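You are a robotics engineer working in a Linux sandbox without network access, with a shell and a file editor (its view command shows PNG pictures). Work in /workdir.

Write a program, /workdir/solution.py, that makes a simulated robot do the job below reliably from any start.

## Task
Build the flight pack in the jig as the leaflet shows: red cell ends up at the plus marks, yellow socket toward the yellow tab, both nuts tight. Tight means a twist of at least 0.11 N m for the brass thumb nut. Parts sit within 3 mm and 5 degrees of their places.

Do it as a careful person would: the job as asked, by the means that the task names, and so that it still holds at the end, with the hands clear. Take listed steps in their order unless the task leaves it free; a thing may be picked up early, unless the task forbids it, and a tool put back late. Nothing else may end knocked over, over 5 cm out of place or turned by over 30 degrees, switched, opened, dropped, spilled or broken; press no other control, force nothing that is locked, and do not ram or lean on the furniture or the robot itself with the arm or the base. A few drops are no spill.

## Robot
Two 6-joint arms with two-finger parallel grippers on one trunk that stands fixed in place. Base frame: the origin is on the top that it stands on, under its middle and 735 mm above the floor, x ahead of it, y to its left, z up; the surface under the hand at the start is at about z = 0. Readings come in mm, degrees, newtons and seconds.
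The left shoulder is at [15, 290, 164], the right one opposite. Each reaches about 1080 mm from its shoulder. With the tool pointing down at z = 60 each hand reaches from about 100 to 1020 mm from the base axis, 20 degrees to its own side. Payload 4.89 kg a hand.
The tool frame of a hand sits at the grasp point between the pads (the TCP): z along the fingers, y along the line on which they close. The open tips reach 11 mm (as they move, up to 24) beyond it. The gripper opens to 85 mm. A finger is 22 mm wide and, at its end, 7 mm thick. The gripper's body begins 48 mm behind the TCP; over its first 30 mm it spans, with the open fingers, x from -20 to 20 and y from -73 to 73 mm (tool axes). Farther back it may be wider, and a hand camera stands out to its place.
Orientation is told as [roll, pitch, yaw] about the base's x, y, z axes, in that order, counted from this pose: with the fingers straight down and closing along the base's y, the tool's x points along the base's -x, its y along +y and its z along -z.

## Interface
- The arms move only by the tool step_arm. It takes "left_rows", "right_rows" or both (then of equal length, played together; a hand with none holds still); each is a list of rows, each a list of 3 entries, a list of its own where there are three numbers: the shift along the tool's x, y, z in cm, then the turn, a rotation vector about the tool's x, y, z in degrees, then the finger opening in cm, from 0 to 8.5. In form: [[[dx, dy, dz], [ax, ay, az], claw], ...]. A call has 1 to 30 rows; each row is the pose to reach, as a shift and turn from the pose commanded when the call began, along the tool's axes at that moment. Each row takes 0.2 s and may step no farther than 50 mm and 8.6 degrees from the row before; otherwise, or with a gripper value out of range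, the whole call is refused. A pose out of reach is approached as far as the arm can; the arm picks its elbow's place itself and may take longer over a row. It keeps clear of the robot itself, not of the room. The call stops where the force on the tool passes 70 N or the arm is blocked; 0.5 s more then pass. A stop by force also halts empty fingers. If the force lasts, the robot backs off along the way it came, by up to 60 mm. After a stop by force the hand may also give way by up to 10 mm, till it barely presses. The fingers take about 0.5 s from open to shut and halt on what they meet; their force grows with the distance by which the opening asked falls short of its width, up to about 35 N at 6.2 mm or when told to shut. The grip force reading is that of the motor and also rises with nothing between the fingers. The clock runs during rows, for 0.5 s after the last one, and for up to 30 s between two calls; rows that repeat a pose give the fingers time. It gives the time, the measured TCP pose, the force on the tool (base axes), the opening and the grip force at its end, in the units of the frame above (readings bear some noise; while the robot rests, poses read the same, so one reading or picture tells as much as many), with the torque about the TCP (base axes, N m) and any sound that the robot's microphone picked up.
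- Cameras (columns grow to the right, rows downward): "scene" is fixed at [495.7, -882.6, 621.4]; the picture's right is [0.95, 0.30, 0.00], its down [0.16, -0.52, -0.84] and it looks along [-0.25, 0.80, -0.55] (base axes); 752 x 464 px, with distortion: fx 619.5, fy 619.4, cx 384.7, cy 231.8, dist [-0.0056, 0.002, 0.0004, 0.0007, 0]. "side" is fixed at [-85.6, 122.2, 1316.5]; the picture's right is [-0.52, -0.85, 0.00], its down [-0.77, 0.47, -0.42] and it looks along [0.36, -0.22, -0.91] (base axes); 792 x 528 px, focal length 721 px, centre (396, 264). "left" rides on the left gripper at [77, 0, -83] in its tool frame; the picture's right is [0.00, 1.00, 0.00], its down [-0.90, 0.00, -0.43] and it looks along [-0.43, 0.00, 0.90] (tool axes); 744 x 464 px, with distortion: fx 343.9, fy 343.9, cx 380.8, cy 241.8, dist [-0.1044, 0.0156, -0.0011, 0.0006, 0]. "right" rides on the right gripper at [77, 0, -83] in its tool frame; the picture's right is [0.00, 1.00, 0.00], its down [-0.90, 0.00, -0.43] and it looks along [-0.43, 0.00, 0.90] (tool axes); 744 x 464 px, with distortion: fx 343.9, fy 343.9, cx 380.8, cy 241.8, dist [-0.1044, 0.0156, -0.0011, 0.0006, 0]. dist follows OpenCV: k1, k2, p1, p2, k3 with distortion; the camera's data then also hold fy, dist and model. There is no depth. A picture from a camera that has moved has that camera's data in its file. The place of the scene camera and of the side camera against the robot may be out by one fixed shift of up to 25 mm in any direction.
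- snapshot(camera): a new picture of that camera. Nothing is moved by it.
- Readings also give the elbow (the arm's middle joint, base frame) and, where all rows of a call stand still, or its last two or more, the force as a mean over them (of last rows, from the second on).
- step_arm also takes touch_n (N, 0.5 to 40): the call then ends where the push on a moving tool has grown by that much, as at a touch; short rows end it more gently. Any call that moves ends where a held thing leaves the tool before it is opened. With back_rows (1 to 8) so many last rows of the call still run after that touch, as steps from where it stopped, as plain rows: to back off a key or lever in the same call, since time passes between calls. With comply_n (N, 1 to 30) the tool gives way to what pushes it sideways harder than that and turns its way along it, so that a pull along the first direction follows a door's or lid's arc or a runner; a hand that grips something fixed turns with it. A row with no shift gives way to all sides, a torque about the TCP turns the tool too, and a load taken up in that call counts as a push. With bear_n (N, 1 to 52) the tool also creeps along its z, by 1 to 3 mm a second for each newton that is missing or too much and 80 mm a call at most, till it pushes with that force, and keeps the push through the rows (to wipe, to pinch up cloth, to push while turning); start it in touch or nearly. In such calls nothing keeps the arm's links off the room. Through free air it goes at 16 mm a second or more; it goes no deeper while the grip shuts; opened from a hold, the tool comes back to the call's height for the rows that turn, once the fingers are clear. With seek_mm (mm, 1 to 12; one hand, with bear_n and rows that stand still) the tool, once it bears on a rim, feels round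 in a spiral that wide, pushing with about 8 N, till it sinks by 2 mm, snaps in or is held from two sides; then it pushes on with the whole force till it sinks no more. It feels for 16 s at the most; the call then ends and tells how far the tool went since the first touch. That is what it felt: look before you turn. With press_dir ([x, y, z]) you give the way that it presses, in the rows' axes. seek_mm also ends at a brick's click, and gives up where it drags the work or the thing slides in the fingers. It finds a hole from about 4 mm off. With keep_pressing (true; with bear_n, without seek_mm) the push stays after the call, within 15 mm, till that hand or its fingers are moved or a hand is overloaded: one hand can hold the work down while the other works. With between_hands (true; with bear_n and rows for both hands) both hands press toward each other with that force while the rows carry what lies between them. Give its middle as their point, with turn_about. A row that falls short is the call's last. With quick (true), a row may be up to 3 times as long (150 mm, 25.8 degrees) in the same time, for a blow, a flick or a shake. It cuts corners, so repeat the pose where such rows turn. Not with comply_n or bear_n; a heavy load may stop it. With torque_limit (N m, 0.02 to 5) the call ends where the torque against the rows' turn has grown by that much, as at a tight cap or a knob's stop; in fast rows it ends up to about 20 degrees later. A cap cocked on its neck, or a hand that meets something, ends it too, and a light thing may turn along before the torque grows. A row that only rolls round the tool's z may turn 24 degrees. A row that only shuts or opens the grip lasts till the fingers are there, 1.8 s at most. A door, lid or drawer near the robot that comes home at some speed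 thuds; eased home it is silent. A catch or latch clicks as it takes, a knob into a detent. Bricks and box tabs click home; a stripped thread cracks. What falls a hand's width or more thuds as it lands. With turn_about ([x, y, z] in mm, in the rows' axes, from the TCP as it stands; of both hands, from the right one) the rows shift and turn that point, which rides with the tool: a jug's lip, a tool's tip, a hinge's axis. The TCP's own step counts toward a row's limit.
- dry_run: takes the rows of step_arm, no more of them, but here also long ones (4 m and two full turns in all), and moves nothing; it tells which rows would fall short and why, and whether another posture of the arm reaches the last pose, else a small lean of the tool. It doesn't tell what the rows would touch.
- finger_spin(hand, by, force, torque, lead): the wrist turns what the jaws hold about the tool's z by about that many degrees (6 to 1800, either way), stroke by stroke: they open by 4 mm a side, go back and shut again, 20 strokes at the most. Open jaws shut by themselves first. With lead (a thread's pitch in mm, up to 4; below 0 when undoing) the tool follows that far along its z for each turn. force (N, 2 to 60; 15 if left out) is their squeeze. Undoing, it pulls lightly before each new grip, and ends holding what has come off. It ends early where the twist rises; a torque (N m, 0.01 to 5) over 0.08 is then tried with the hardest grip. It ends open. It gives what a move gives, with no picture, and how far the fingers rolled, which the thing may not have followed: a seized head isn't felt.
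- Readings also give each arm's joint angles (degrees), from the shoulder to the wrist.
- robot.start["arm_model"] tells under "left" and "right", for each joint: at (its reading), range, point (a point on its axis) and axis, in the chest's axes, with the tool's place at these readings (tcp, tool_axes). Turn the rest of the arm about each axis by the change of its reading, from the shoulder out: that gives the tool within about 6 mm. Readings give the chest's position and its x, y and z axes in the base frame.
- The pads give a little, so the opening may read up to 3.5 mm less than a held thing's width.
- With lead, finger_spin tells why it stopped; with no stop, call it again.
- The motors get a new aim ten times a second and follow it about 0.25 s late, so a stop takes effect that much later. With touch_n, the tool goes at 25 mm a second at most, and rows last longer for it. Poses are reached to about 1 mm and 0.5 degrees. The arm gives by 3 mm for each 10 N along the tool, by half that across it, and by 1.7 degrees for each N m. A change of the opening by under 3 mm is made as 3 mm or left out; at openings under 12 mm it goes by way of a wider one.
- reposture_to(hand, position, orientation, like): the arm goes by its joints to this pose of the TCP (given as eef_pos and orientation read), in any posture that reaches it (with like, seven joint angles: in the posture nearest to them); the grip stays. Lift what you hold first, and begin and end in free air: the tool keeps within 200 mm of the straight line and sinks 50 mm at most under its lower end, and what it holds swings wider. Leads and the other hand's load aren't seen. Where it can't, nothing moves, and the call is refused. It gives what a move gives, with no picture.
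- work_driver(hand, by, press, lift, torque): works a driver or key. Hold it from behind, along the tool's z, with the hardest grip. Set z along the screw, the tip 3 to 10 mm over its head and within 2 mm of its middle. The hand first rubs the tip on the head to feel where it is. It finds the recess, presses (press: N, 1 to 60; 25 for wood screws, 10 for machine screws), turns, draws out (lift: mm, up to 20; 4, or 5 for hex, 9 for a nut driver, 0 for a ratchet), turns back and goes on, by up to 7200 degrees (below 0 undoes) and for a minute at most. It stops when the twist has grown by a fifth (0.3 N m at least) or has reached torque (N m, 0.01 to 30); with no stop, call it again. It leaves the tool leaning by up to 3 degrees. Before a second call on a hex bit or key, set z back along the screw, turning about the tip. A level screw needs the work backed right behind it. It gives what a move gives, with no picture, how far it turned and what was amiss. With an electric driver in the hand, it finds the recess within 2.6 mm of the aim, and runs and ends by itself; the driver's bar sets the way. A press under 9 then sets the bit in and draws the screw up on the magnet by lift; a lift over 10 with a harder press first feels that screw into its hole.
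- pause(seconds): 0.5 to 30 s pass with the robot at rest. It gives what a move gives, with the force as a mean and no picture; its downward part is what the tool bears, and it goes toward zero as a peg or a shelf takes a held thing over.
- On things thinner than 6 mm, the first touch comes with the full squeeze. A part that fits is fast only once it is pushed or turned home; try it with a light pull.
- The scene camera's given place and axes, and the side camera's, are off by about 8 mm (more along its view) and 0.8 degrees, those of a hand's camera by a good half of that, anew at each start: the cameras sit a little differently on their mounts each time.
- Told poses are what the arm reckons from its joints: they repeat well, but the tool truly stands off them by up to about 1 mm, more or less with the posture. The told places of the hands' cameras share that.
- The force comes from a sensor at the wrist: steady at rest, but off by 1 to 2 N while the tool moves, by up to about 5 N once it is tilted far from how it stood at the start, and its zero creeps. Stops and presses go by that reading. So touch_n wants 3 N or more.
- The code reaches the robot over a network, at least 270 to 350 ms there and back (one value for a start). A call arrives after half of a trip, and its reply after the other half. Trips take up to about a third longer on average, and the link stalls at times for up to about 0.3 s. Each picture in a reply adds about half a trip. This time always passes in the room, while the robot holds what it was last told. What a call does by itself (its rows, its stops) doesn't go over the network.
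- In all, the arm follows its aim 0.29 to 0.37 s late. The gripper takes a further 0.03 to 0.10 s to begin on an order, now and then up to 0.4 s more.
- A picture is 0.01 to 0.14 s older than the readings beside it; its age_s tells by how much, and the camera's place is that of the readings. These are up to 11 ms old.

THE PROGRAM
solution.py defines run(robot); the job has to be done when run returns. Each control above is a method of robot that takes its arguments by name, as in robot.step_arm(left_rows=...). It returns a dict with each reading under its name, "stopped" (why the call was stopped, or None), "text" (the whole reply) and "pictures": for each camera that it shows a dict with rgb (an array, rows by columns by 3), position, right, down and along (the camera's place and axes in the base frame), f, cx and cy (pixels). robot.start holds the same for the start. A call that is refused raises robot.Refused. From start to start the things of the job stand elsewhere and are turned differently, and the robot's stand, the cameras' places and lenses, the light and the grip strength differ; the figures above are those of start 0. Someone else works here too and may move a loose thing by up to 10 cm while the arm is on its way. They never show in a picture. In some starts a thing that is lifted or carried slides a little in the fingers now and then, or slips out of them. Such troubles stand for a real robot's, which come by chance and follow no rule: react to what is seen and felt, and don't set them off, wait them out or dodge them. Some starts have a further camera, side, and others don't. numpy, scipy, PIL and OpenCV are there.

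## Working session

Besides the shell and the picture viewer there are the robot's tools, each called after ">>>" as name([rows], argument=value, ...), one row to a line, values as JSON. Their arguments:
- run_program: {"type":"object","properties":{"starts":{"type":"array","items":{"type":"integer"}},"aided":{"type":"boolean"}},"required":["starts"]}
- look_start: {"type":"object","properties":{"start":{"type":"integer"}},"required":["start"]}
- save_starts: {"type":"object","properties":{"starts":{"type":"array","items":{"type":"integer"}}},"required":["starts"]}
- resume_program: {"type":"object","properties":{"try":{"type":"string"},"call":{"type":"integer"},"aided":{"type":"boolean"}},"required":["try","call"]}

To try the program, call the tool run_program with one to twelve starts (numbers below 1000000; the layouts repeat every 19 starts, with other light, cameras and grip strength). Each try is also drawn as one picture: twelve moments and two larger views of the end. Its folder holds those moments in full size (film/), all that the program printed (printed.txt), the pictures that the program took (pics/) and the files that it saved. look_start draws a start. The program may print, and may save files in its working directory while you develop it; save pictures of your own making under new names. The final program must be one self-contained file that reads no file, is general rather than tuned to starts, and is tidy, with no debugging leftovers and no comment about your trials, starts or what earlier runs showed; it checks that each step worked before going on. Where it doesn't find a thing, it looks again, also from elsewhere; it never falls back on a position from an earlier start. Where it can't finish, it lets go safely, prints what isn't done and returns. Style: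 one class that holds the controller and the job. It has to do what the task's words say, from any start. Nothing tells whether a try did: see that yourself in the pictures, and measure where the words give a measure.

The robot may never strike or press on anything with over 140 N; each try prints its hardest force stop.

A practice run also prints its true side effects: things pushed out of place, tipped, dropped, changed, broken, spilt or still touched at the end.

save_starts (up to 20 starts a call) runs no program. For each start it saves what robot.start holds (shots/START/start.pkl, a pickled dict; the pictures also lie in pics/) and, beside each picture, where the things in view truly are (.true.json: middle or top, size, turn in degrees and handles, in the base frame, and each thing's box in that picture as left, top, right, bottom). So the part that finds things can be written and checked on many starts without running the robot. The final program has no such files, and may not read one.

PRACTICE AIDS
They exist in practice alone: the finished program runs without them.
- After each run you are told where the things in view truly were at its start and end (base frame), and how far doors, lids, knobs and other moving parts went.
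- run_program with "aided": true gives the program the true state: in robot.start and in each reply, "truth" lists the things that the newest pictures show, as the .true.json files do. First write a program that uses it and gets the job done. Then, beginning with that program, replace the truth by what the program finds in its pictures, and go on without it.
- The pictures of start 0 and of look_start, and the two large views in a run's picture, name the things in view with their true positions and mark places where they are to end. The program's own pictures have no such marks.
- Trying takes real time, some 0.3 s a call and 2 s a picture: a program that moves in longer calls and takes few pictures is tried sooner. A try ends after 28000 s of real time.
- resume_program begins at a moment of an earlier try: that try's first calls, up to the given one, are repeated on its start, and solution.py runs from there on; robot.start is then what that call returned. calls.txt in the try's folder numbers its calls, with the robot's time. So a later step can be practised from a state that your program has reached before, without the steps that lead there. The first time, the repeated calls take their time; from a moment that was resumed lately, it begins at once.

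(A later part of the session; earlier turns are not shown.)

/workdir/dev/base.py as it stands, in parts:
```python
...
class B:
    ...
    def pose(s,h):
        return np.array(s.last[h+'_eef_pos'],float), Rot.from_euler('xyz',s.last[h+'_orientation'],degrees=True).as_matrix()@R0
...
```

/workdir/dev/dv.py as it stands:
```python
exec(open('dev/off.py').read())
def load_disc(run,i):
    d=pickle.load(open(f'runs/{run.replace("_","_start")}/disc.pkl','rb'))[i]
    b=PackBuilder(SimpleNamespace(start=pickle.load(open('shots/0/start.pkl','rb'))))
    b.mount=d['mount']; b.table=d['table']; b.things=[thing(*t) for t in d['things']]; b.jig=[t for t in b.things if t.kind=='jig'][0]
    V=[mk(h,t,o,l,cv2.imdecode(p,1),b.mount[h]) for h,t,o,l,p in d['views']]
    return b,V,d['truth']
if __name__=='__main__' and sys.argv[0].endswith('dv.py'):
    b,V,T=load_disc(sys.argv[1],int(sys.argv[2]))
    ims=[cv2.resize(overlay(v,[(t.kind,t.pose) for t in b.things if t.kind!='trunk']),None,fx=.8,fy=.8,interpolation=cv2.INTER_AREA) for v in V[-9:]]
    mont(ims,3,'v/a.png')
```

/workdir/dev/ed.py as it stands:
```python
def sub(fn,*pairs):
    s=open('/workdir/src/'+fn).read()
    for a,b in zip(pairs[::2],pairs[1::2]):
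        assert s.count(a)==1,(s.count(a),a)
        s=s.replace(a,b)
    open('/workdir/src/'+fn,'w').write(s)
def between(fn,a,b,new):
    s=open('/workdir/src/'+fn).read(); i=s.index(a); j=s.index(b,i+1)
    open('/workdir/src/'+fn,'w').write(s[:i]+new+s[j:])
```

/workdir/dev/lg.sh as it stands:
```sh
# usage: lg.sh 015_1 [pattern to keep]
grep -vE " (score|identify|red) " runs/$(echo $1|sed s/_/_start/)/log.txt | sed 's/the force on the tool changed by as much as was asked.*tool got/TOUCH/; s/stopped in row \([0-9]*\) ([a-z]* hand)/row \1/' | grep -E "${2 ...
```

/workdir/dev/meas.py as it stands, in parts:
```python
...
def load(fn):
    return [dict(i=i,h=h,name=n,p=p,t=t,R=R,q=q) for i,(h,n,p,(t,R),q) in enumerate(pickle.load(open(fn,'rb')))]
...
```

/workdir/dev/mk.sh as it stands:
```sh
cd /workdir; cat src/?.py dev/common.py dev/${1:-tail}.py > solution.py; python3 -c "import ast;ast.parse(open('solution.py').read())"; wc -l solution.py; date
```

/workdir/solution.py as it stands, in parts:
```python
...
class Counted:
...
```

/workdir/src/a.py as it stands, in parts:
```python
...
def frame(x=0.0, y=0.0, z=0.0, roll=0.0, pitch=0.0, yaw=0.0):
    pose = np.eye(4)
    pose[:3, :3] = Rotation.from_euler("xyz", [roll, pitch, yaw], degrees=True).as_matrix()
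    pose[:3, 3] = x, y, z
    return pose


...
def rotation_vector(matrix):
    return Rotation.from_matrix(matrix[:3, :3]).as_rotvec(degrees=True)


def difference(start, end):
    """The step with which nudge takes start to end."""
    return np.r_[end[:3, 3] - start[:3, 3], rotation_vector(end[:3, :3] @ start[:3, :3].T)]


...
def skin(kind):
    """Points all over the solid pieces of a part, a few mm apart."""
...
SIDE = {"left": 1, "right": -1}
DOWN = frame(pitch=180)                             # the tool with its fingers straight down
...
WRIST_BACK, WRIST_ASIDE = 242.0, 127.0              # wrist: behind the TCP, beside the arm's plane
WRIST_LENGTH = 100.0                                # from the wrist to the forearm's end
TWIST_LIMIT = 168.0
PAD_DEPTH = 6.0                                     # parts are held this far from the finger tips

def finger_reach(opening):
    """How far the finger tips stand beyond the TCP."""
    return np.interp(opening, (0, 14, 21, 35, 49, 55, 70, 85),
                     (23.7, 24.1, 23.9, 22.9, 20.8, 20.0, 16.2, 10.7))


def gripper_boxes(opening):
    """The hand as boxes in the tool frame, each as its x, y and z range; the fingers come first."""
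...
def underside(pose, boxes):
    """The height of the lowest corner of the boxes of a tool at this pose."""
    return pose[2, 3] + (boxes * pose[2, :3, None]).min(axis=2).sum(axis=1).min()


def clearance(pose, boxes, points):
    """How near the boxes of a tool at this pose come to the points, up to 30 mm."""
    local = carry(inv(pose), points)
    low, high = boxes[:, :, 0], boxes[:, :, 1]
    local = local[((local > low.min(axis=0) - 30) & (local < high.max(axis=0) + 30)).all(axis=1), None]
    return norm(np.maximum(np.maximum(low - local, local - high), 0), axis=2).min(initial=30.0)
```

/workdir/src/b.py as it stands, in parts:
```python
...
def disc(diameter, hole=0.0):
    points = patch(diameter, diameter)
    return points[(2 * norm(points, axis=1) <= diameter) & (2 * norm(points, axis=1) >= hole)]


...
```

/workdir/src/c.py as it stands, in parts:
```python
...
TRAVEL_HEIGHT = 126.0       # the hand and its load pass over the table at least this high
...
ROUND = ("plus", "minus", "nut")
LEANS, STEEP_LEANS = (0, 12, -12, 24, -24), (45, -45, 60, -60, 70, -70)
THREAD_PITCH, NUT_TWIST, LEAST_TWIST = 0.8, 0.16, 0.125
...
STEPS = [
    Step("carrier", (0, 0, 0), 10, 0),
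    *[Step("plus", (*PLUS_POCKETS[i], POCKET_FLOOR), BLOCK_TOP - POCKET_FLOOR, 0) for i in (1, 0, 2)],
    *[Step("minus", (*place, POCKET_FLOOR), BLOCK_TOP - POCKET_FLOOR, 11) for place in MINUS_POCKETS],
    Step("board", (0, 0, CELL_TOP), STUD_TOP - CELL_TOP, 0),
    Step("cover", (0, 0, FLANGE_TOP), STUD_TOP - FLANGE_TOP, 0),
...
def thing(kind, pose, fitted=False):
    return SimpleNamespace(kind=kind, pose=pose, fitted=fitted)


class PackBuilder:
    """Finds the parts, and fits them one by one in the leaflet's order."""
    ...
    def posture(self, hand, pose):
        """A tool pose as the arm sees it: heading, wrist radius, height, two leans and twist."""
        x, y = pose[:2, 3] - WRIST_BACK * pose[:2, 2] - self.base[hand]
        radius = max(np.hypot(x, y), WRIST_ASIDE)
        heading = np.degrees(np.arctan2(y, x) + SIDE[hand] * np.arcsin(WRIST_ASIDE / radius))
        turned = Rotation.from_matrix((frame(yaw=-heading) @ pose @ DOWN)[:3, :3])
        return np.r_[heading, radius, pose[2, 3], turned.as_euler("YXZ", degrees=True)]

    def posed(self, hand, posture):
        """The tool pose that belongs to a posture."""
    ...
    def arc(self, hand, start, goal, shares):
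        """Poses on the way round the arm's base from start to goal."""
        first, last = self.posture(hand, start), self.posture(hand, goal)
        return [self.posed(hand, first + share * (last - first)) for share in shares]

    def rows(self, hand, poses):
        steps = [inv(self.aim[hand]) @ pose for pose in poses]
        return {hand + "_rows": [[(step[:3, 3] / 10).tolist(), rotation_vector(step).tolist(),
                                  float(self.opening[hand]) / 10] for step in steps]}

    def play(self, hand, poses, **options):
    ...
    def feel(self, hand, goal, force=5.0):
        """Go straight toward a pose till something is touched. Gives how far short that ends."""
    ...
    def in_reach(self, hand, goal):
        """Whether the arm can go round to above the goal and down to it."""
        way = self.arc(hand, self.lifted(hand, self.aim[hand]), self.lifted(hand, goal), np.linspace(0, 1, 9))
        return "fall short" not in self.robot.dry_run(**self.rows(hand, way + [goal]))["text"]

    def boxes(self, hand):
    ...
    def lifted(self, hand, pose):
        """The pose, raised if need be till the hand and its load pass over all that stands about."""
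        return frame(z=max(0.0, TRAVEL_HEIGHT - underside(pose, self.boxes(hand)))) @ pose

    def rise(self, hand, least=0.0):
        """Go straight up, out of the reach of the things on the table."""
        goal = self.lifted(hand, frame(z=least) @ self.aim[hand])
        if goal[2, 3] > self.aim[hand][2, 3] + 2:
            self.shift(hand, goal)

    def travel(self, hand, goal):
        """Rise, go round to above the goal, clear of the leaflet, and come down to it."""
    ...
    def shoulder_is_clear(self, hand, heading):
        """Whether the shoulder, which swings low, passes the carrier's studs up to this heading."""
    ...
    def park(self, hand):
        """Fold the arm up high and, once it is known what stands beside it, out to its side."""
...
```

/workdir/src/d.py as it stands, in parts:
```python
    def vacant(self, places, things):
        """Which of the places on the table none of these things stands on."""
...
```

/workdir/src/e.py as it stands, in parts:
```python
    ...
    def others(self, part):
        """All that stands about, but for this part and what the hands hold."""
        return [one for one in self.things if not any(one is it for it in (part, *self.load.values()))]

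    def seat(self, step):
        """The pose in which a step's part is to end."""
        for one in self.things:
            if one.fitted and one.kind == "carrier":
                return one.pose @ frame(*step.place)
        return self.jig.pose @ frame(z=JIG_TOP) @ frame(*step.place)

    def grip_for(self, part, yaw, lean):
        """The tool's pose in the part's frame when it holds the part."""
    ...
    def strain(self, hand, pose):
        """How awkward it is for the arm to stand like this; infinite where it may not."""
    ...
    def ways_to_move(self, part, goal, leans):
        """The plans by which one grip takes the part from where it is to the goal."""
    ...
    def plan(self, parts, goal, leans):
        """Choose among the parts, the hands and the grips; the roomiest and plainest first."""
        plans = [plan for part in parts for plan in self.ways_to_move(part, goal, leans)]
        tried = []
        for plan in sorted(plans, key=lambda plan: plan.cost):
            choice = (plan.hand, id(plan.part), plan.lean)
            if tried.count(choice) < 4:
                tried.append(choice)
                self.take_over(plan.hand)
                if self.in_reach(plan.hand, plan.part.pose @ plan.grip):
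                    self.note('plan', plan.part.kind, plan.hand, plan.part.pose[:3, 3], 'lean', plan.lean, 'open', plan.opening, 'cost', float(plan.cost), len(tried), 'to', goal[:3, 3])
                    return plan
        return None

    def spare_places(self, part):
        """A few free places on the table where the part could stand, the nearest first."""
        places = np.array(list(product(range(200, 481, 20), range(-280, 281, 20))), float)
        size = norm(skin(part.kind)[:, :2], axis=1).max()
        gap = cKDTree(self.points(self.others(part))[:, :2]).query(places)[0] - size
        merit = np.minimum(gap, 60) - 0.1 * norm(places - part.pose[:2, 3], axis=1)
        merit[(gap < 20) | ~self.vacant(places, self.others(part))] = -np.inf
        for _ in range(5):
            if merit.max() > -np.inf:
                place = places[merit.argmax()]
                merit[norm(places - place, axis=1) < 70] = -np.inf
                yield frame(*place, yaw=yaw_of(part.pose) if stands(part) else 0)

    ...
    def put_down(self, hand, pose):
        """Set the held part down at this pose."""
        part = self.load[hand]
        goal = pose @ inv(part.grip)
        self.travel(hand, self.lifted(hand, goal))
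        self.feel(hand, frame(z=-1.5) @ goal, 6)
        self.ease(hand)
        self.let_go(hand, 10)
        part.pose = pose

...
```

```bash
cd /workdir && sh dev/lg.sh 017_7 . 220 | grep -B8 -A14 MISHAP; for s in 2 4 5 7; do sh dev/lg.sh 017_$s ' (plan|twist) ' 130; echo; done
```

```text
256 726s spin 351.0 the twist at the wrist rose to the torque asked for [380.   93.  130.3] [0.6, 0.0, -0.1]
260 732s twist 0.17 0 16.8 37.4
264 738s check nut #78 0.83 [ 0.22  0.73  2.42 -0.05 -0.06  0.01]
264 738s == nut
265 738s plan nut left [386.34 179.77  -0.  ] lean 0 open 33.0 cost 20.35 1 to [380.05   5.94 102.5 ]
267 743s sight nut #79 0.8 [ 0.44  0.04  0.    0.   -0.   -0.  ]
268 750s feel left -0.12 None [0.4, 0.2, 0.3] [-0.02, 0.03, 0.04] [ 0.11  0.27 -0.12  0.09 -0.05 -0.15]
269 750s sight nut #80 0.02 [ 1.75 -1.9   0.    0.   -0.   -0.  ]
269 750s MISHAP RuntimeError: the nut is not where it was seen ['persist', 'assemble', 'fetch', 'pick', 'sight']
287 783s discovered 1 leaflet(600,125,5) stand(271,264,54) nut(447,190,-0)
289 795s plan nut left [447.42 190.46  -0.  ] lean 0 open 33.0 cost 19.86 1 to [380.05   5.94 102.5 ]
291 800s sight nut #81 0.95 [ 0.57  0.24  0.   -0.   -0.   -0.  ]
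292 807s feel left 0.59 None [0.5, 0.0, 0.3] [0.03, 0.04, 0.04] [ 0.01 -0.33  0.49 -0.05  0.12  0.  ]
293 807s sight nut #82 0.87 [ 0.15  0.14 -0.   -0.    0.    0.  ]
294 811s feel left -0.11 None [0.1, 0.3, 0.2] [0.01, -0.02, 0.02] [-0.1  -0.03 -0.1  -0.09  0.02 -0.  ]
295 811s sight nut #83 0.86 [-0.13  0.24 -0.    0.    0.    0.  ]
296 813s closed 16.8 37.9 [0.1, 0.1, 1.0]
300 821s held nut #84 1.0 [ 0.01  0.34 -0.11 -0.    0.03 -0.  ]
300 821s shares 1.0 0.98
301 823s feel left -0.46 None [0.4, 0.2, -0.2] [0.0, 0.01, 0.03] [-0.55  0.07 -0.3   0.13 -0.1   0.22]
302 823s pack jig #85 0.84 [ 0.14 -0.01 -0.    0.    0.    0.  ]
302 823s pack carrier #86 0.0 [0. 0. 0. 0. 0. 0.]
303 825s feel left -0.23 None [0.4, -0.2, 0.0] [0.02, 0.02, 0.04] [ 0.33 -0.35 -0.16  0.14 -0.11  0.18]
60 162s plan carrier right [ 247.45 -118.74    0.  ] lean 0 open 65.0 cost 24.14 1 to [379.04  49.24  12.  ]
82 246s plan plus left [275.69 280.45   5.  ] lean 0 open 37.0 cost 17.79 1 to [391.83  49.79  17.  ]
103 286s plan plus left [473.09 412.14   0.  ] lean 0 open 37.0 cost 29.64 1 to [367.97  72.47  17.  ]
127 336s plan plus right [220.69 407.34   0.  ] lean 0 open 37.0 cost 29.78 3 to [367.89  26.31  17.  ]
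150 395s plan minus left [266.22 229.06   5.  ] lean 0 open 37.0 cost 25.37 1 to [391.84  72.98  28.  ]
171 432s plan minus left [217.08 290.53   5.  ] lean 12 open 37.0 cost 26.8 1 to [367.89  49.56  28.  ]
192 473s plan minus left [207.57 239.81   5.  ] lean 0 open 37.0 cost 30.17 1 to [391.03  26.42  28.  ]
214 520s plan board right [ 226.86 -223.13    0.  ] lean 0 open 29.4 cost 22.14 1 to [379.36  49.52  87.  ]
236 564s plan cover right [ 548.48 -292.34    0.  ] lean 0 open 71.0 cost 21.64 1 to [380.38  49.8   23.  ]
258 615s plan nut left [275.16  35.48   0.  ] lean 0 open 33.0 cost 19.01 1 to [380.41  93.59 102.5 ]
278 806s spin 350.0 the twist at the wrist rose to the torque asked for [379.6  92.6 130.6] [0.3, -0.8, 0.3]
284 815s twist 0.18 2 17.1 20.1
290 827s plan nut right [319.06 -49.6    0.  ] lean 0 open 33.0 cost 20.04 1 to [379.25   6.11 102.5 ]
311 1018s spin 365.0 the twist at the wrist rose to the torque asked for [379.3   5.6 131.8] [-0.1, -0.2, 1.2]
314 1023s twist 0.16 0 16.8 20.6

44 134s plan carrier right [ 106.99 -130.52    0.  ] lean 0 open 65.0 cost 21.58 1 to [380.06 -50.08  12.  ]
66 189s plan plus left [425.93 333.96  -0.  ] lean 0 open 37.0 cost 19.67 1 to [391.42 -50.28  17.  ]
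87 230s plan plus left [402.9  239.38  -0.  ] lean 0 open 37.0 cost 30.1 1 to [368.9  -27.15  17.  ]
108 272s plan plus left [524.61 138.72  -0.  ] lean 0 open 37.0 cost 27.34 1 to [368.4  -73.08  17.  ]
129 314s plan minus left [270.93 182.65   5.  ] lean 0 open 37.0 cost 26.64 1 to [392.07 -27.49  28.  ]
150 356s plan minus left [284.02 133.18   5.  ] lean 0 open 37.0 cost 27.04 1 to [368.75 -50.4   28.  ]
171 395s plan minus left [341.88 148.49   5.  ] lean 0 open 37.0 cost 28.19 1 to [391.94 -73.58  28.  ]
193 440s plan board right [ 291.37 -225.17    0.  ] lean 0 open 29.4 cost 20.73 1 to [380.36 -50.57  87.  ]
214 480s plan cover right [ 469.04 -185.84   -0.  ] lean 0 open 71.0 cost 21.52 1 to [380.09 -50.42  23.  ]
235 525s plan nut right [ 247.   -106.56   -0.  ] lean 0 open 33.0 cost 19.09 1 to [379.92  -7.   102.5 ]
257 715s spin 362.0 the twist at the wrist rose to the torque asked for [380.   -7.3 131.3] [0.2, -0.3, 0.0]
262 722s twist 0.19 1 16.6 34.9
267 727s plan nut right [214.92  37.53  -0.  ] lean 0 open 33.0 cost 19.47 1 to [379.87 -93.77 102.5 ]
287 916s spin 352.0 the twist at the wrist rose to the torque asked for [380.  -93.9 131.6] [0.0, 0.2, 0.3]
291 921s twist 0.21 1 16.6 34.9

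43 130s plan carrier right [ 128.1  -183.66    0.  ] lean 0 open 65.0 cost 22.63 1 to [379.93  50.05  12.  ]
65 186s plan plus left [360.03 359.12   0.  ] lean 0 open 37.0 cost 18.25 1 to [391.24  50.24  17.  ]
94 262s plan plus left [478.1  361.42  -0.  ] lean 0 open 37.0 cost 19.47 1 to [391.24  50.24  17.  ]
115 301s plan plus left [254.34 445.42   0.  ] lean 12 open 37.0 cost 30.31 1 to [368.08  73.51  17.  ]
137 348s plan plus left [376.71 346.38  10.5 ] lean -45 open 37.0 cost 87.98 1 to [400. 280.   0.]
166 432s plan plus left [373.27 281.78  10.5 ] lean -60 open 37.0 cost 101.75 1 to [400. 280.   0.]
181 472s plan plus left [400. 280.   0.] lean 0 open 37.0 cost 24.89 1 to [367.99  27.31  17.  ]
203 518s plan minus left [294.8  249.18   5.  ] lean 0 open 37.0 cost 25.53 1 to [391.42  72.75  28.  ]
224 560s plan minus left [234.61 247.07   5.  ] lean 0 open 37.0 cost 26.26 1 to [368.16  49.93  28.  ]
245 600s plan minus left [233.31 299.22   5.  ] lean 12 open 37.0 cost 29.84 1 to [391.46  26.44  28.  ]
275 661s plan board right [ 433.19 -152.85   -0.  ] lean 0 open 29.4 cost 23.91 1 to [379.99  49.75  87.  ]
298 706s plan cover left [ 282.23 -183.14   -0.  ] lean 0 open 71.0 cost 22.77 2 to [380.05  49.4   23.  ]
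320 750s plan nut left [194.65 107.54  -0.  ] lean 0 open 33.0 cost 17.99 1 to [380.01  93.91 102.5 ]
341 941s spin 350.0 the twist at the wrist rose to the torque asked for [379.4  93.9 130.5] [0.4, 0.2, -0.3]
346 948s twist 0.19 1 16.6 23.7
351 954s plan nut left [315.02  60.99  -0.  ] lean -12 open 33.0 cost 31.42 1 to [240.  60.   0.]
366 1000s plan nut left [240.  60.   0.] lean 0 open 33.0 cost 19.36 1 to [379.51   6.69 102.5 ]
387 1190s spin 378.0 the twist at the wrist rose to the torque asked for [380.    6.3 131.7] [0.4, -0.5, -0.8]
392 1198s twist 0.17 2 16.6 23.6

43 132s plan carrier left [204.83  76.02   0.  ] lean 0 open 65.0 cost 23.0 1 to [380.06  49.52  12.  ]
65 184s plan plus left [433.7  178.65  -0.  ] lean 0 open 37.0 cost 19.63 1 to [391.44  49.66  17.  ]
87 230s plan plus left [492.58 298.04  -0.  ] lean 0 open 37.0 cost 30.0 1 to [369.14  72.29  17.  ]
108 272s plan plus left [277.38 323.94   5.  ] lean 0 open 37.0 cost 26.76 1 to [368.73  26.16  17.  ]
129 316s plan minus left [265.04 204.49   5.  ] lean 0 open 37.0 cost 25.63 1 to [391.32  72.13  28.  ]
150 358s plan minus left [247.38 280.85   5.  ] lean 12 open 37.0 cost 26.82 1 to [368.59  49.26  28.  ]
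171 399s plan minus left [217.11 238.85   5.  ] lean 0 open 37.0 cost 28.52 1 to [391.55  25.98  28.  ]
193 446s plan board right [ 371.63 -157.6     0.  ] lean 0 open 29.4 cost 22.06 1 to [380.6   49.04  87.  ]
214 486s plan cover right [ 569.5 -240.9    0. ] lean 0 open 71.0 cost 23.74 1 to [379.65  49.55  23.  ]
236 537s plan nut left [313.24 143.86  -0.  ] lean 0 open 33.0 cost 18.36 1 to [379.8   93.64 102.5 ]
256 726s spin 351.0 the twist at the wrist rose to the torque asked for [380.   93.  130.3] [0.6, 0.0, -0.1]
260 732s twist 0.17 0 16.8 37.4
265 738s plan nut left [386.34 179.77  -0.  ] lean 0 open 33.0 cost 20.35 1 to [380.05   5.94 102.5 ]
289 795s plan nut left [447.42 190.46  -0.  ] lean 0 open 33.0 cost 19.86 1 to [380.05   5.94 102.5 ]
309 986s spin 380.0 the twist at the wrist rose to the torque asked for [380.3   6.5 131.4] [-0.2, 0.1, 0.0]
314 994s twist 0.22 1 16.8 38.0
```

View /workdir/runs/017_start11/film.png

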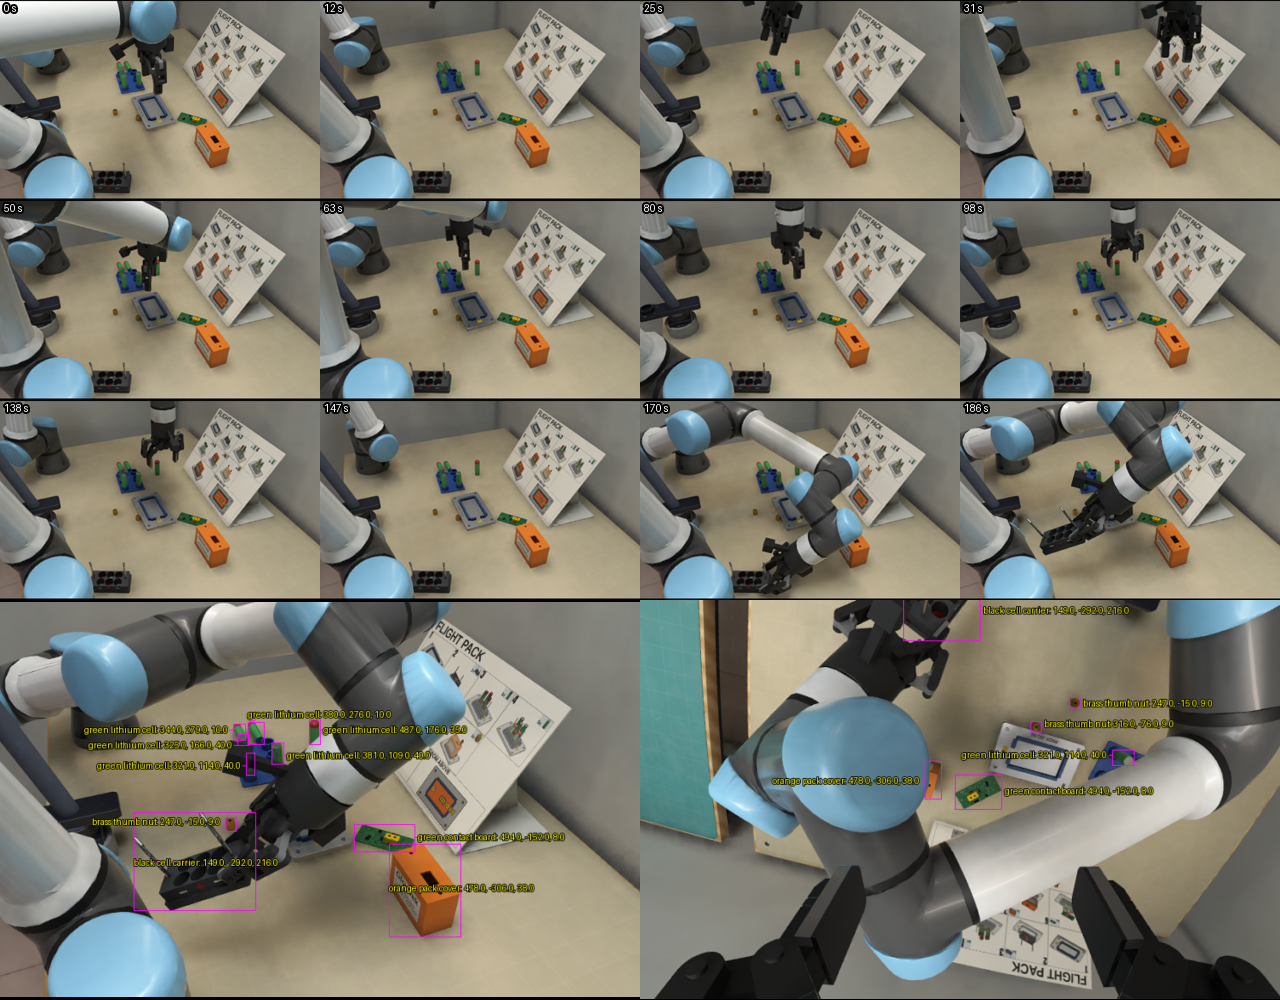

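```bash
cd /workdir && cat > dev/t10.py <<'E'
exec(open('dev/dv.py').read())
b,V,T=load_disc('017_11',0)
part=[t for t in b.things if t.kind=='carrier'][0]
goal=b.seat(STEPS[0])
for leans in (LEANS,(36,-36,45,-45)):
  for lean,yaw,hand in product(leans,(0,180),SIDE):
    g=b.grip_for(part,yaw,lean)
    p=part.pose@g; q=goal@g
    print(hand,lean,yaw,'pick',b.posture(hand,p).round(),round(b.strain(hand,p),1),'| place',b.posture(hand,q).round(),round(b.strain(hand,q),1),'own',round(clearance(g,gripper_boxes(57),skin('carrier')),1))
print([(p.hand,p.lean,round(p.cost)) for p in b.ways_to_move(part,goal,LEANS)])
print(b.robot.start['arm_model']['right'])
E
python3 dev/t10.py
```

```text
left 0 0 pick [ -72.  730.   34.    0.    0. -131.] 9.5 | place [-43. 569.  46.  -0.   0. -47.] 6.5 own 3.9
right 0 0 pick [ -6. 155.  34.   0.   0. 163.] inf | place [  34.  489.   46.    0.   -0. -124.] 7.0 own 3.9
left 0 180 pick [-72. 730.  34.   0.   0.  49.] 8.1 | place [-43. 569.  46.   0.   0. 133.] 7.9 own 3.9
right 0 180 pick [ -6. 155.  34.   0.   0. -17.] inf | place [ 34. 489.  46.  -0.   0.  56.] 5.8 own 3.9
left 12 0 pick [ -75.  704.   36.   -7.   10. -128.] 11.6 | place [-47. 614.  48.   9.   8. -43.] 9.3 own 4.0
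right 12 0 pick [  9. 147.  36. -10.  -6. 148.] inf | place [  28.  450.   48.   -6.   11. -119.] 8.9 own 4.0
left 12 180 pick [-69. 759.  36.   8.  -9.  46.] 10.8 | place [-39. 526.  48.  -8.  -9. 129.] 9.8 own 4.0
right 12 180 pick [-12. 180.  36.  12.   2. -10.] inf | place [ 39. 530.  48.   8.  -9.  50.] 8.5 own 4.0
left -12 0 pick [ -69.  759.   36.    8.   -9. -134.] 12.2 | place [-39. 526.  48.  -8.  -9. -51.] 8.5 own 4.0
right -12 0 pick [-12. 180.  36.  12.   2. 170.] inf | place [  39.  530.   48.    8.   -9. -130.] 9.9 own 4.0
left -12 180 pick [-75. 704.  36.  -7.  10.  52.] 10.3 | place [-47. 614.  48.   9.   8. 137.] 10.8 own 4.0
right -12 180 pick [  9. 147.  36. -10.  -6. -32.] inf | place [ 28. 450.  48.  -6.  11.  61.] 7.9 own 4.0
left 24 0 pick [ -82.  669.   37.  -13.   20. -123.] 18.5 | place [-52. 691.  49.  19.  15. -36.] 17.2 own 0.0
right 24 0 pick [ 53. 174.  37.  -6. -23. 106.] inf | place [  16.  392.   49.   -7.   23. -108.] 15.4 own 0.0
left 24 180 pick [-64. 812.  37.  18. -16.  39.] 18.5 | place [-30. 458.  49. -12. -21. 122.] 16.3 own 0.0
right 24 180 pick [-17. 242.  37.  24.   2.  -5.] inf | place [ 46. 604.  49.  18. -16.  42.] 16.5 own 0.0
left -24 0 pick [ -64.  812.   37.   18.  -16. -141.] 20.2 | place [-30. 458.  49. -12. -21. -58.] 15.3 own 0.0
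right -24 0 pick [-17. 242.  37.  24.   2. 175.] inf | place [  46.  604.   49.   18.  -16. -138.] 18.1 own 0.0
left -24 180 pick [-82. 669.  37. -13.  20.  57.] 17.3 | place [-52. 691.  49.  19.  15. 144.] 19.1 own 0.0
right -24 180 pick [ 53. 174.  37.  -6. -23. -74.] inf | place [ 16. 392.  49.  -7.  23.  72.] 14.8 own 0.0
left 36 0 pick [ -85.  654.   37.  -19.   31. -123.] 30.8 | place [-54. 733.  49.  30.  20. -30.] 30.1 own 3.8
right 36 0 pick [ 72. 203.  37.   3. -36.  84.] 36.8 | place [   9.  367.   49.   -7.   35. -101.] inf own 3.8
left 36 180 pick [-62. 842.  37.  29. -22.  34.] 31.3 | place [-24. 426.  49. -16. -32. 119.] 28.3 own 3.8
right 36 180 pick [-18. 280.  37.  36.   3.  -4.] inf | place [ 49. 644.  49.  29. -23.  35.] 29.4 own 3.8
left -36 0 pick [ -62.  842.   37.   29.  -22. -146.] 33.2 | place [-24. 426.  49. -16. -32. -61.] 27.4 own 3.8
right -36 0 pick [-18. 280.  37.  36.   3. 176.] inf | place [  49.  644.   49.   29.  -23. -145.] 31.2 own 3.8
left -36 180 pick [-85. 654.  37. -19.  31.  57.] 29.7 | place [-54. 733.  49.  30.  20. 150.] 32.1 own 3.8
right -36 180 pick [ 72. 203.  37.   3. -36. -96.] 37.0 | place [  9. 367.  49.  -7.  35.  79.] inf own 3.8
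left 45 0 pick [ -88.  646.   36.  -23.   40. -123.] inf | place [-56. 760.  48.  39.  24. -26.] 43.3 own 3.6
right 45 0 pick [ 82. 225.  36.  14. -43.  70.] 44.0 | place [  4. 353.  48.  -4.  45. -96.] inf own 3.6
left 45 180 pick [-61. 863.  36.  38. -26.  29.] 44.6 | place [-20. 407.  48. -19. -42. 117.] 40.8 own 3.6
right 45 180 pick [-18. 307.  36.  45.   3.  -3.] inf | place [ 51. 670.  48.  38. -27.  30.] 42.7 own 3.6
left -45 0 pick [ -61.  863.   36.   38.  -26. -151.] 46.6 | place [-20. 407.  48. -19. -42. -63.] 39.9 own 3.6
right -45 0 pick [-18. 307.  36.  45.   3. 177.] inf | place [  51.  670.   48.   38.  -27. -150.] 44.7 own 3.6
left -45 180 pick [-88. 646.  36. -23.  40.  57.] inf | place [-56. 760.  48.  39.  24. 154.] 45.5 own 3.6
right -45 180 pick [  82.  225.   36.   14.  -43. -110.] 44.7 | place [  4. 353.  48.  -4.  45.  84.] inf own 3.6
[('left', 0, 28), ('left', 0, 33), ('left', 0, 28), ('left', 0, 33), ('left', 12, 33), ('left', 12, 38), ('left', 12, 33), ('left', 12, 38), ('left', -12, 33), ('left', -12, 38), ('left', -12, 33), ('left', -12, 38)]
{'at': [-23.25, 2.63, 0.0, 92.15, 94.75, 90.0, -23.19], 'range': [[-170.0, 170.0], [-95.0, 112.0], [0.0, 0.0], [2.0, 164.0], [-66.0, 273.0], [-170.0, 170.0], [-175.0, 175.0]], 'point': [[60.0, -420.0, 0.0], [114.5, -293.2, 0.0], [114.5, -293.2, 0.0], [80.7, -421.3, 424.6], [439.6, -575.5, 391.9], [489.7, -458.8, 391.9], [581.6, -498.3, 291.8]], 'axis': [[0.0, 0.0, 1.0], [0.3948, 0.9188, 0.0], [0.0, 0.0, 0.0], [0.3948, 0.9188, 0.0], [-0.3948, -0.9188, 0.0], [-0.9188, 0.3948, 0.0005], [-0.0005, 0.0002, -1.0]], 'slides': [False, False, False, False, False, False, False], 'tcp': [581.5, -498.2, 149.8], 'tool_axes': [[-1.0, 0.0011, 0.0005], [0.0011, 1.0, 0.0002], [-0.0005, 0.0002, -1.0]]}
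```

```bash
cd /workdir && cat > dev/x1.py <<'E'
def run(robot):
    r=Counted(robot); b=r.b=PackBuilder(r)
    d=pickle.load(open('/workdir/runs/017_start11/disc.pkl','rb'))[0]
    b.things=[thing(*t) for t in d['things']]; b.jig=b.things[1]; del d
    part=[t for t in b.things if t.kind=='carrier'][0]
    for h in SIDE: b.rise(h,100)
    for h in SIDE: b.park(h)
    print(b.posture('right',b.aim['right']))
    out=open('dry.txt','w')
    def test(hand,lean,yaw,shift):
        pads=frame(yaw=yaw)@frame(shift,pitch=lean); g=pads@frame(z=finger_reach(49)-PAD_DEPTH)@DOWN
        g=frame(z=13.5-underside(g,gripper_boxes(49)[:1]))@g
        goal=part.pose@g; b.opening[hand]=61
        way=b.arc(hand,b.aim[hand],frame(z=130)@goal,np.linspace(0,1,9))+[frame(z=z)@goal for z in (90,45,0)]
        t=robot.dry_run(**b.rows(hand,way))['text']
        print(hand,lean,yaw,shift,b.posture(hand,goal).round(),'own',round(clearance(g,gripper_boxes(57),skin('carrier')),1),' | '.join(l for l in t.split('\n') if not l.startswith(('left_','right_','chest','time')))[:420],file=out,flush=True)
    for yaw in (0,180):
        s=1 if yaw else -1
        for lean,shift in ((0,0),(0,15),(12,0),(18,-5),(24,-14),(30,40),(36,38)): test('left',s*lean,yaw,s*shift)
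        for lean,shift in ((0,0),(18,-5),(24,-14),(36,38),(-24,14),(-30,-40),(-36,-38),(-45,-38)): test('right',s*lean,yaw,s*shift)
    b.travel('right',b.posed('right',(15,250,750,0,0,0))); print('high',file=out)
    for yaw in (0,180):
        s=1 if yaw else -1
        for lean,shift in ((0,0),(0,15),(12,0),(18,-5)): test('left',s*lean,yaw,s*shift)
E
sh dev/mk.sh x1
```

```text
1296 solution.py
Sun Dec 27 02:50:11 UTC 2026
```

>>> run_program(starts=[11], aided=true)

```text
start 11: the program crashed; ended at 25 s after 35 calls; force stops 0; side effects: none; picture: runs/018_start11/film.png
truly, at the start (base frame, mm): black cell carrier middle [158.0, -301.0, 49.0], turned 157.0 degrees; green contact board middle [494.0, -152.0, 8.0], turned -46.0 degrees; orange pack cover middle [478.0, -306.0, 38.0], turned -91.0 degrees; green lithium cell middle [344.0, 279.0, 10.0], turned -2.0 degrees; green lithium cell middle [325.0, 166.0, 40.0], turned -45.0 degrees; green lithium cell middle [487.0, 176.0, 35.0], turned 63.0 degrees; green lithium cell middle [321.0, 114.0, 40.0], turned 55.0 degrees; green lithium cell middle [380.0, 276.0, 10.0], turned -1.0 degrees; green lithium cell middle [381.0, 109.0, 40.0], turned 155.0 degrees; brass thumb nut middle [316.0, -76.0, 9.0], turned -80.0 degrees; brass thumb nut middle [247.0, -15.0, 9.0], turned -167.0 degrees; blue cell stand middle [355.0, 164.0, 12.0], turned -95.0 degrees; leaflet middle [701.0, -30.0, 133.0], turned -94.0 degrees
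truly, at the end (base frame, mm): black cell carrier middle [158.0, -301.0, 49.0], turned 157.0 degrees; green contact board middle [494.0, -152.0, 8.0], turned -46.0 degrees; orange pack cover middle [478.0, -306.0, 38.0], turned -91.0 degrees; green lithium cell middle [344.0, 279.0, 10.0], turned -2.0 degrees; green lithium cell middle [325.0, 166.0, 40.0], turned -45.0 degrees; green lithium cell middle [487.0, 176.0, 35.0], turned 63.0 degrees; green lithium cell middle [321.0, 114.0, 40.0], turned 55.0 degrees; green lithium cell middle [380.0, 276.0, 10.0], turned -1.0 degrees; green lithium cell middle [381.0, 109.0, 40.0], turned 155.0 degrees; brass thumb nut middle [316.0, -76.0, 9.0], turned -80.0 degrees; brass thumb nut middle [247.0, -15.0, 9.0], turned -167.0 degrees
[ 15.03 329.92 559.97  -0.01  -0.02  -0.06]
Traceback (most recent call last):
  File "solution.py", line 1293, in run
    b.travel('right',b.posed('right',(15,250,750,0,0,0))); print('high',file=out)
    ~~~~~~~~^^^^^^^^^^^^^^^^^^^^^^^^^^^^^^^^^^^^^^^^^^^^^
  File "solution.py", line 674, in travel
    self.glide(hand, lambda shares: [self.lifted(hand, pose) for pose in self.arc(hand, start, end, shares)])
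    ~~~~~~~~~~^^^^^^^^^^^^^^^^^^^^^^^^^^^^^^^^^^^^^^^^^^^^^^^^^^^^^^^^^^^^^^^^^^^^^^^^^^^^^^^^^^^^^^^^^^^^^^^
  File "solution.py", line 616, in glide
    raise RuntimeError(f"the {hand} hand did not get to its place")
RuntimeError: the right hand did not get to its place
```

```bash
cd /workdir && cat runs/018_start11/dry.txt | cut -c1-330
```

```text
left 0 0 0 [ -72.  730.   34.    0.    0. -131.] own 3.9 left hand would fall short: row 8, 9, 10, 11, 12 (row 8: the arm would meet the other arm; short by 112.0 mm and 265.0 degrees; no clear posture reaches the last pose from here; it does with the tool turned by [-14.0, 6.0, 0.0] degrees about the base axes)
left 0 0 -15 [ -71.  738.   34.    0.    0. -132.] own 3.9 left hand would fall short: row 8, 9, 10, 11, 12 (row 8: joint 6 at its end (1 is at the shoulder); short by 29.0 mm and 67.0 degrees; no clear posture reaches the last pose from here; it does with the tool turned by [-14.0, 6.0, 0.0] degrees about the base axes)
left -12 0 0 [ -69.  759.   36.    8.   -9. -134.] own 4.0 left hand would fall short: row 8, 9, 10, 11, 12 (row 8: joint 6 at its end (1 is at the shoulder); short by 29.0 mm and 67.0 degrees; no clear posture reaches the last pose from here; it does with the tool turned by [-14.0, -6.0, 2.0] degrees about the base axes)
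left -18 0 5 [ -68.  771.   37.   13.  -13. -136.] own 1.0 left hand would fall short: row 8, 9, 10, 11, 12 (row 8: joint 6 at its end (1 is at the shoulder); short by 28.0 mm and 66.0 degrees; no clear posture reaches the last pose from here; it does with the tool turned by [-13.0, -6.0, 3.0] degrees about the base axes)
left -24 0 14 [ -67.  780.   37.   18.  -16. -138.] own 0.7 left hand would fall short: row 8, 12 (row 8: the arm would meet the other arm; short by 85.0 mm and 206.0 degrees; no clear posture reaches the last pose from here; it does with the tool turned by [-26.0, -12.0, 9.0] degrees about the base axes)
left -30 0 -40 [ -63.  829.   37.   24.  -19. -144.] own 3.9 left hand would fall short: row 8, 9, 10, 11, 12 (row 8: joint 6 at its end (1 is at the shoulder); short by 27.0 mm and 61.0 degrees; another posture of the arm reaches the last pose)
left -36 0 -38 [ -62.  842.   37.   29.  -22. -146.] own 3.8 left hand would fall short: row 8, 9, 10, 11, 12 (row 8: joint 6 at its end (1 is at the shoulder); short by 26.0 mm and 60.0 degrees; another posture of the arm reaches the last pose)
right 0 0 0 [ -6. 155.  34.   0.   0. 163.] own 3.9 right hand would fall short: row 9, 10, 11, 12 (row 9: the arm would meet the robot's body; short by 44.0 mm and 14.0 degrees; no clear posture reaches the last pose from here; it does with the tool turned by [-28.0, 12.0, 0.0] degrees about the base axes)
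right -18 0 5 [-14. 192.  37.  18.   3. 172.] own 1.0 right hand would fall short: row 9, 10, 11, 12 (row 9: the arm would meet the robot's body; short by 55.0 mm and 18.0 degrees; no clear posture reaches the last pose from here; it does with the tool turned by [-13.0, 5.0, 5.0] degrees about the base axes)
right -24 0 14 [-15. 203.  37.  24.   3. 173.] own 0.7 right hand would fall short: row 8, 9, 10, 11, 12 (row 8: the arm would meet the robot's body; short by 6.0 mm and 2.0 degrees; no clear posture reaches the last pose from here; it does with the tool turned by [-25.0, 11.0, 12.0] degrees about the base axes)
right -36 0 -38 [-18. 280.  37.  36.   3. 176.] own 3.8 right hand would fall short: row 9, 10, 11, 12 (row 9: joint 6 at its end (1 is at the shoulder); short by 4.0 mm and 2.0 degrees; another posture of the arm reaches the last pose)
right 24 0 -14 [ 27. 153.  37. -16. -18. 133.] own 1.0 right hand would fall short: row 9, 10, 11, 12 (row 9: the arm would meet the robot's body; short by 10.0 mm and 3.0 degrees; no clear posture reaches the last pose from here; it does with the tool turned by [-25.0, 11.0, -12.0] degrees about the base axes)
right 30 0 40 [ 64. 190.  37.  -2. -30.  94.] own 3.9 right hand would fall short: row 9, 10, 11, 12 (row 9: the arm would meet the robot's body; short by 13.0 mm and 4.0 degrees; no clear posture reaches the last pose from here)
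right 36 0 38 [ 72. 203.  37.   3. -36.  84.] own 3.8 right hand would fall short: row 9, 10, 11, 12 (row 9: the arm would meet the robot's body; short by 10.0 mm and 3.0 degrees; no clear posture reaches the last pose from here)
right 45 0 38 [ 82. 225.  36.  14. -43.  70.] own 3.6 right hand would fall short: row 9, 10, 11, 12 (row 9: the arm would meet the robot's body; short by 5.0 mm and 2.0 degrees; no clear posture reaches the last pose from here; it does with the tool turned by [-20.0, 8.0, -21.0] degrees about the base axes)
left 0 180 0 [-72. 730.  34.   0.   0.  49.] own 3.9 left hand would fall short: row 8, 9, 10, 11, 12 (row 8: the arm would meet the other arm; short by 112.0 mm and 5.0 degrees; no clear posture reaches the last pose from here; it does with the tool turned by [-28.0, 12.0, 0.0] degrees about the base axes)
left 0 180 15 [-71. 738.  34.   0.   0.  48.] own 3.9 left hand would fall short: row 10, 11, 12 (row 10: the arm would meet the other arm; short by 21.0 mm and 0.0 degrees; no clear posture reaches the last pose from here; it does with the tool turned by [-28.0, 12.0, 0.0] degrees about the base axes)
left 12 180 0 [-69. 759.  36.   8.  -9.  46.] own 4.0 left hand would fall short: row 11, 12 (row 11: the arm would meet the other arm; short by 31.0 mm and 0.0 degrees; no clear posture reaches the last pose from here; it does with the tool turned by [-5.0, 14.0, 2.0] degrees about the base axes)
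left 18 180 -5 [-68. 771.  37.  13. -13.  44.] own 1.0 left hand would fall short: row 11, 12 (row 11: the arm would meet the other arm; short by 7.0 mm and 0.0 degrees; no clear posture reaches the last pose from here; it does with the tool turned by [-13.0, 6.0, 5.0] degrees about the base axes)
left 24 180 -14 [-67. 780.  37.  18. -16.  42.] own 0.7 left hand would fall short: row 12 (row 12: the arm would meet the other arm; short by 45.0 mm and 0.0 degrees; no clear posture reaches the last pose from here; it does with the tool turned by [-25.0, 11.0, 12.0] degrees about the base axes)
left 30 180 40 [-63. 829.  37.  24. -19.  36.] own 3.9 every row is in reach
left 36 180 38 [-62. 842.  37.  29. -22.  34.] own 3.8 every row is in reach
right 0 180 0 [ -6. 155.  34.   0.   0. -17.] own 3.9 right hand would fall short: row 9, 10, 11, 12 (row 9: the arm would meet the robot's body; short by 27.0 mm and 2.0 degrees; no clear posture reaches the last pose from here; it does with the tool turned by [-28.0, 12.0, 0.0] degrees about the base axes)
right 18 180 -5 [-14. 192.  37.  18.   3.  -8.] own 1.0 right hand would fall short: row 9, 10, 11, 12 (row 9: the arm would meet the robot's body; short by 43.0 mm and 5.0 degrees; no clear posture reaches the last pose from here; it does with the tool turned by [-26.0, 11.0, 9.0] degrees about the base axes)
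right 24 180 -14 [-15. 203.  37.  24.   3.  -7.] own 0.7 right hand would fall short: row 9, 10, 11, 12 (row 9: the arm would meet the robot's body; short by 50.0 mm and 5.0 degrees; no clear posture reaches the last pose from here; it does with the tool turned by [-25.0, 11.0, 12.0] degrees about the base axes)
right 36 180 38 [-18. 280.  37.  36.   3.  -4.] own 3.8 right hand would fall short: row 12 (row 12: the arm would meet the robot's body; short by 30.0 mm and 0.0 degrees; no clear posture reaches the last pose from here; it does with the tool turned by [-11.0, 5.0, 9.0] degrees about the base axes)
right -24 180 14 [ 27. 153.  37. -16. -18. -47.] own 1.0 right hand would fall short: row 9, 10, 11, 12 (row 9: the arm would meet the robot's body; short by 18.0 mm and 2.0 degrees; no clear posture reaches the last pose from here; it does with the tool turned by [-25.0, 11.0, -12.0] degrees about the base axes)
right -30 180 -40 [ 64. 190.  37.  -2. -30. -86.] own 3.9 right hand would fall short: row 9, 10, 11, 12 (row 9: the arm would meet the robot's body; short by 14.0 mm and 2.0 degrees; no clear posture reaches the last pose from here)
right -36 180 -38 [ 72. 203.  37.   3. -36. -96.] own 3.8 right hand would fall short: row 9, 10, 11, 12 (row 9: the arm would meet the robot's body; short by 11.0 mm and 2.0 degrees; no clear posture reaches the last pose from here)
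right -45 180 -38 [  82.  225.   36.   14.  -43. -110.] own 3.6 right hand would fall short: row 9, 10, 11, 12 (row 9: the arm would meet the robot's body; short by 6.0 mm and 1.0 degrees; no clear posture reaches the last pose from here)
```

```bash
cd /workdir && cat > /tmp/e3.py <<'E'
exec(open('dev/ed.py').read())
sub('a.py','''TWIST_LIMIT = 168.0
''','''SHOULDER_HEIGHT, LONGEST_REACH = 164.0, 795.0       # the reach is that to the forearm's end
TWIST_LIMIT = 168.0
''')
sub('c.py','LEANS, STEEP_LEANS = (0, 12, -12, 24, -24), (45, -45, 60, -60, 70, -70)','LEANS, STEEP_LEANS = (0, 12, -12, 22, -22, 32, -32), (45, -45, 60, -60, 70, -70)',
'''        steps = [inv(self.aim[hand]) @ pose for pose in poses]
        return {hand + "_rows": [[(step[:3, 3] / 10).tolist(), rotation_vector(step).tolist(),
                                  float(self.opening[hand]) / 10] for step in steps]}
''','''        """The poses as the rows of a call, with turns that count on past half a turn."""
        rows, before = [], np.zeros(3)
        for pose in poses:
            step = inv(self.aim[hand]) @ pose
            turn = rotation_vector(step)
            before = turn * (1 - 360 / norm(turn)) if norm(turn - before) > 180 else turn
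            rows.append([(step[:3, 3] / 10).tolist(), before.tolist(), float(self.opening[hand]) / 10])
        return {hand + "_rows": rows}
''',
'''        """Whether the arm can go round to above the goal and down to it."""
        way = self.arc(hand, self.lifted(hand, self.aim[hand]), self.lifted(hand, goal), np.linspace(0, 1, 9))
        return "fall short" not in self.robot.dry_run(**self.rows(hand, way + [goal]))["text"]
''','''        """Whether the arm can go round to well above the goal and down to it."""
        start, above = self.lifted(hand, self.aim[hand]), frame(z=TRAVEL_HEIGHT) @ goal
        way = self.arc(hand, start, above, np.linspace(0, 1, 12)) + [goal]
        return "fall short" not in self.robot.dry_run(**self.rows(hand, way))["text"]
''')
sub('e.py','''        if abs(twist) > TWIST_LIMIT or not 200 < radius < 950 or forearm < 175 \\
                or not self.shoulder_is_clear(hand, heading):
''','''        ahead = np.sqrt(radius ** 2 - WRIST_ASIDE ** 2) - WRIST_LENGTH * np.cos(np.radians(pitch))
        reach = np.hypot(ahead, forearm + TRAVEL_HEIGHT - SHOULDER_HEIGHT)
        if abs(twist) > TWIST_LIMIT or radius < 200 or reach > LONGEST_REACH or forearm < 175 \\
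                or not self.shoulder_is_clear(hand, heading):
''',
'''                if self.in_reach(plan.hand, plan.part.pose @ plan.grip):
''','''                if all(self.in_reach(plan.hand, pose @ plan.grip) for pose in (plan.part.pose, goal @ plan.turn)):
''',
'''        merit[(gap < 20) | ~self.vacant(places, self.others(part))] = -np.inf
''','''        cramped = np.min([norm(places - base, axis=1) for base in self.base.values()], axis=0) < 270
        merit[(gap < 20) | cramped | ~self.vacant(places, self.others(part))] = -np.inf
''',
'''        self.travel(hand, self.lifted(hand, goal))
        self.feel(hand, frame(z=-1.5) @ goal, 6)
''','''        if norm(np.delete(difference(self.aim[hand], goal), 2)) > 15:
            self.travel(hand, self.lifted(hand, goal))
        self.feel(hand, frame(z=-1.5) @ goal, 6)
''')
E
python3 /tmp/e3.py; python3 dev/t10.py | tail -2 | head -1; sh dev/mk.sh
```

```text
[('left', 0, 28), ('left', 0, 33), ('left', 0, 28), ('left', 0, 33), ('left', 12, 33), ('left', 12, 38), ('left', 12, 33), ('left', 12, 38), ('left', -12, 33), ('left', -12, 38), ('left', -12, 33), ('left', -12, 38), ('left', 32, 64), ('left', 32, 69), ('left', 32, 62), ('left', 32, 67), ('left', -32, 64), ('left', -32, 69)]
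1288 solution.py
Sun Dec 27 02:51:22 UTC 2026
```

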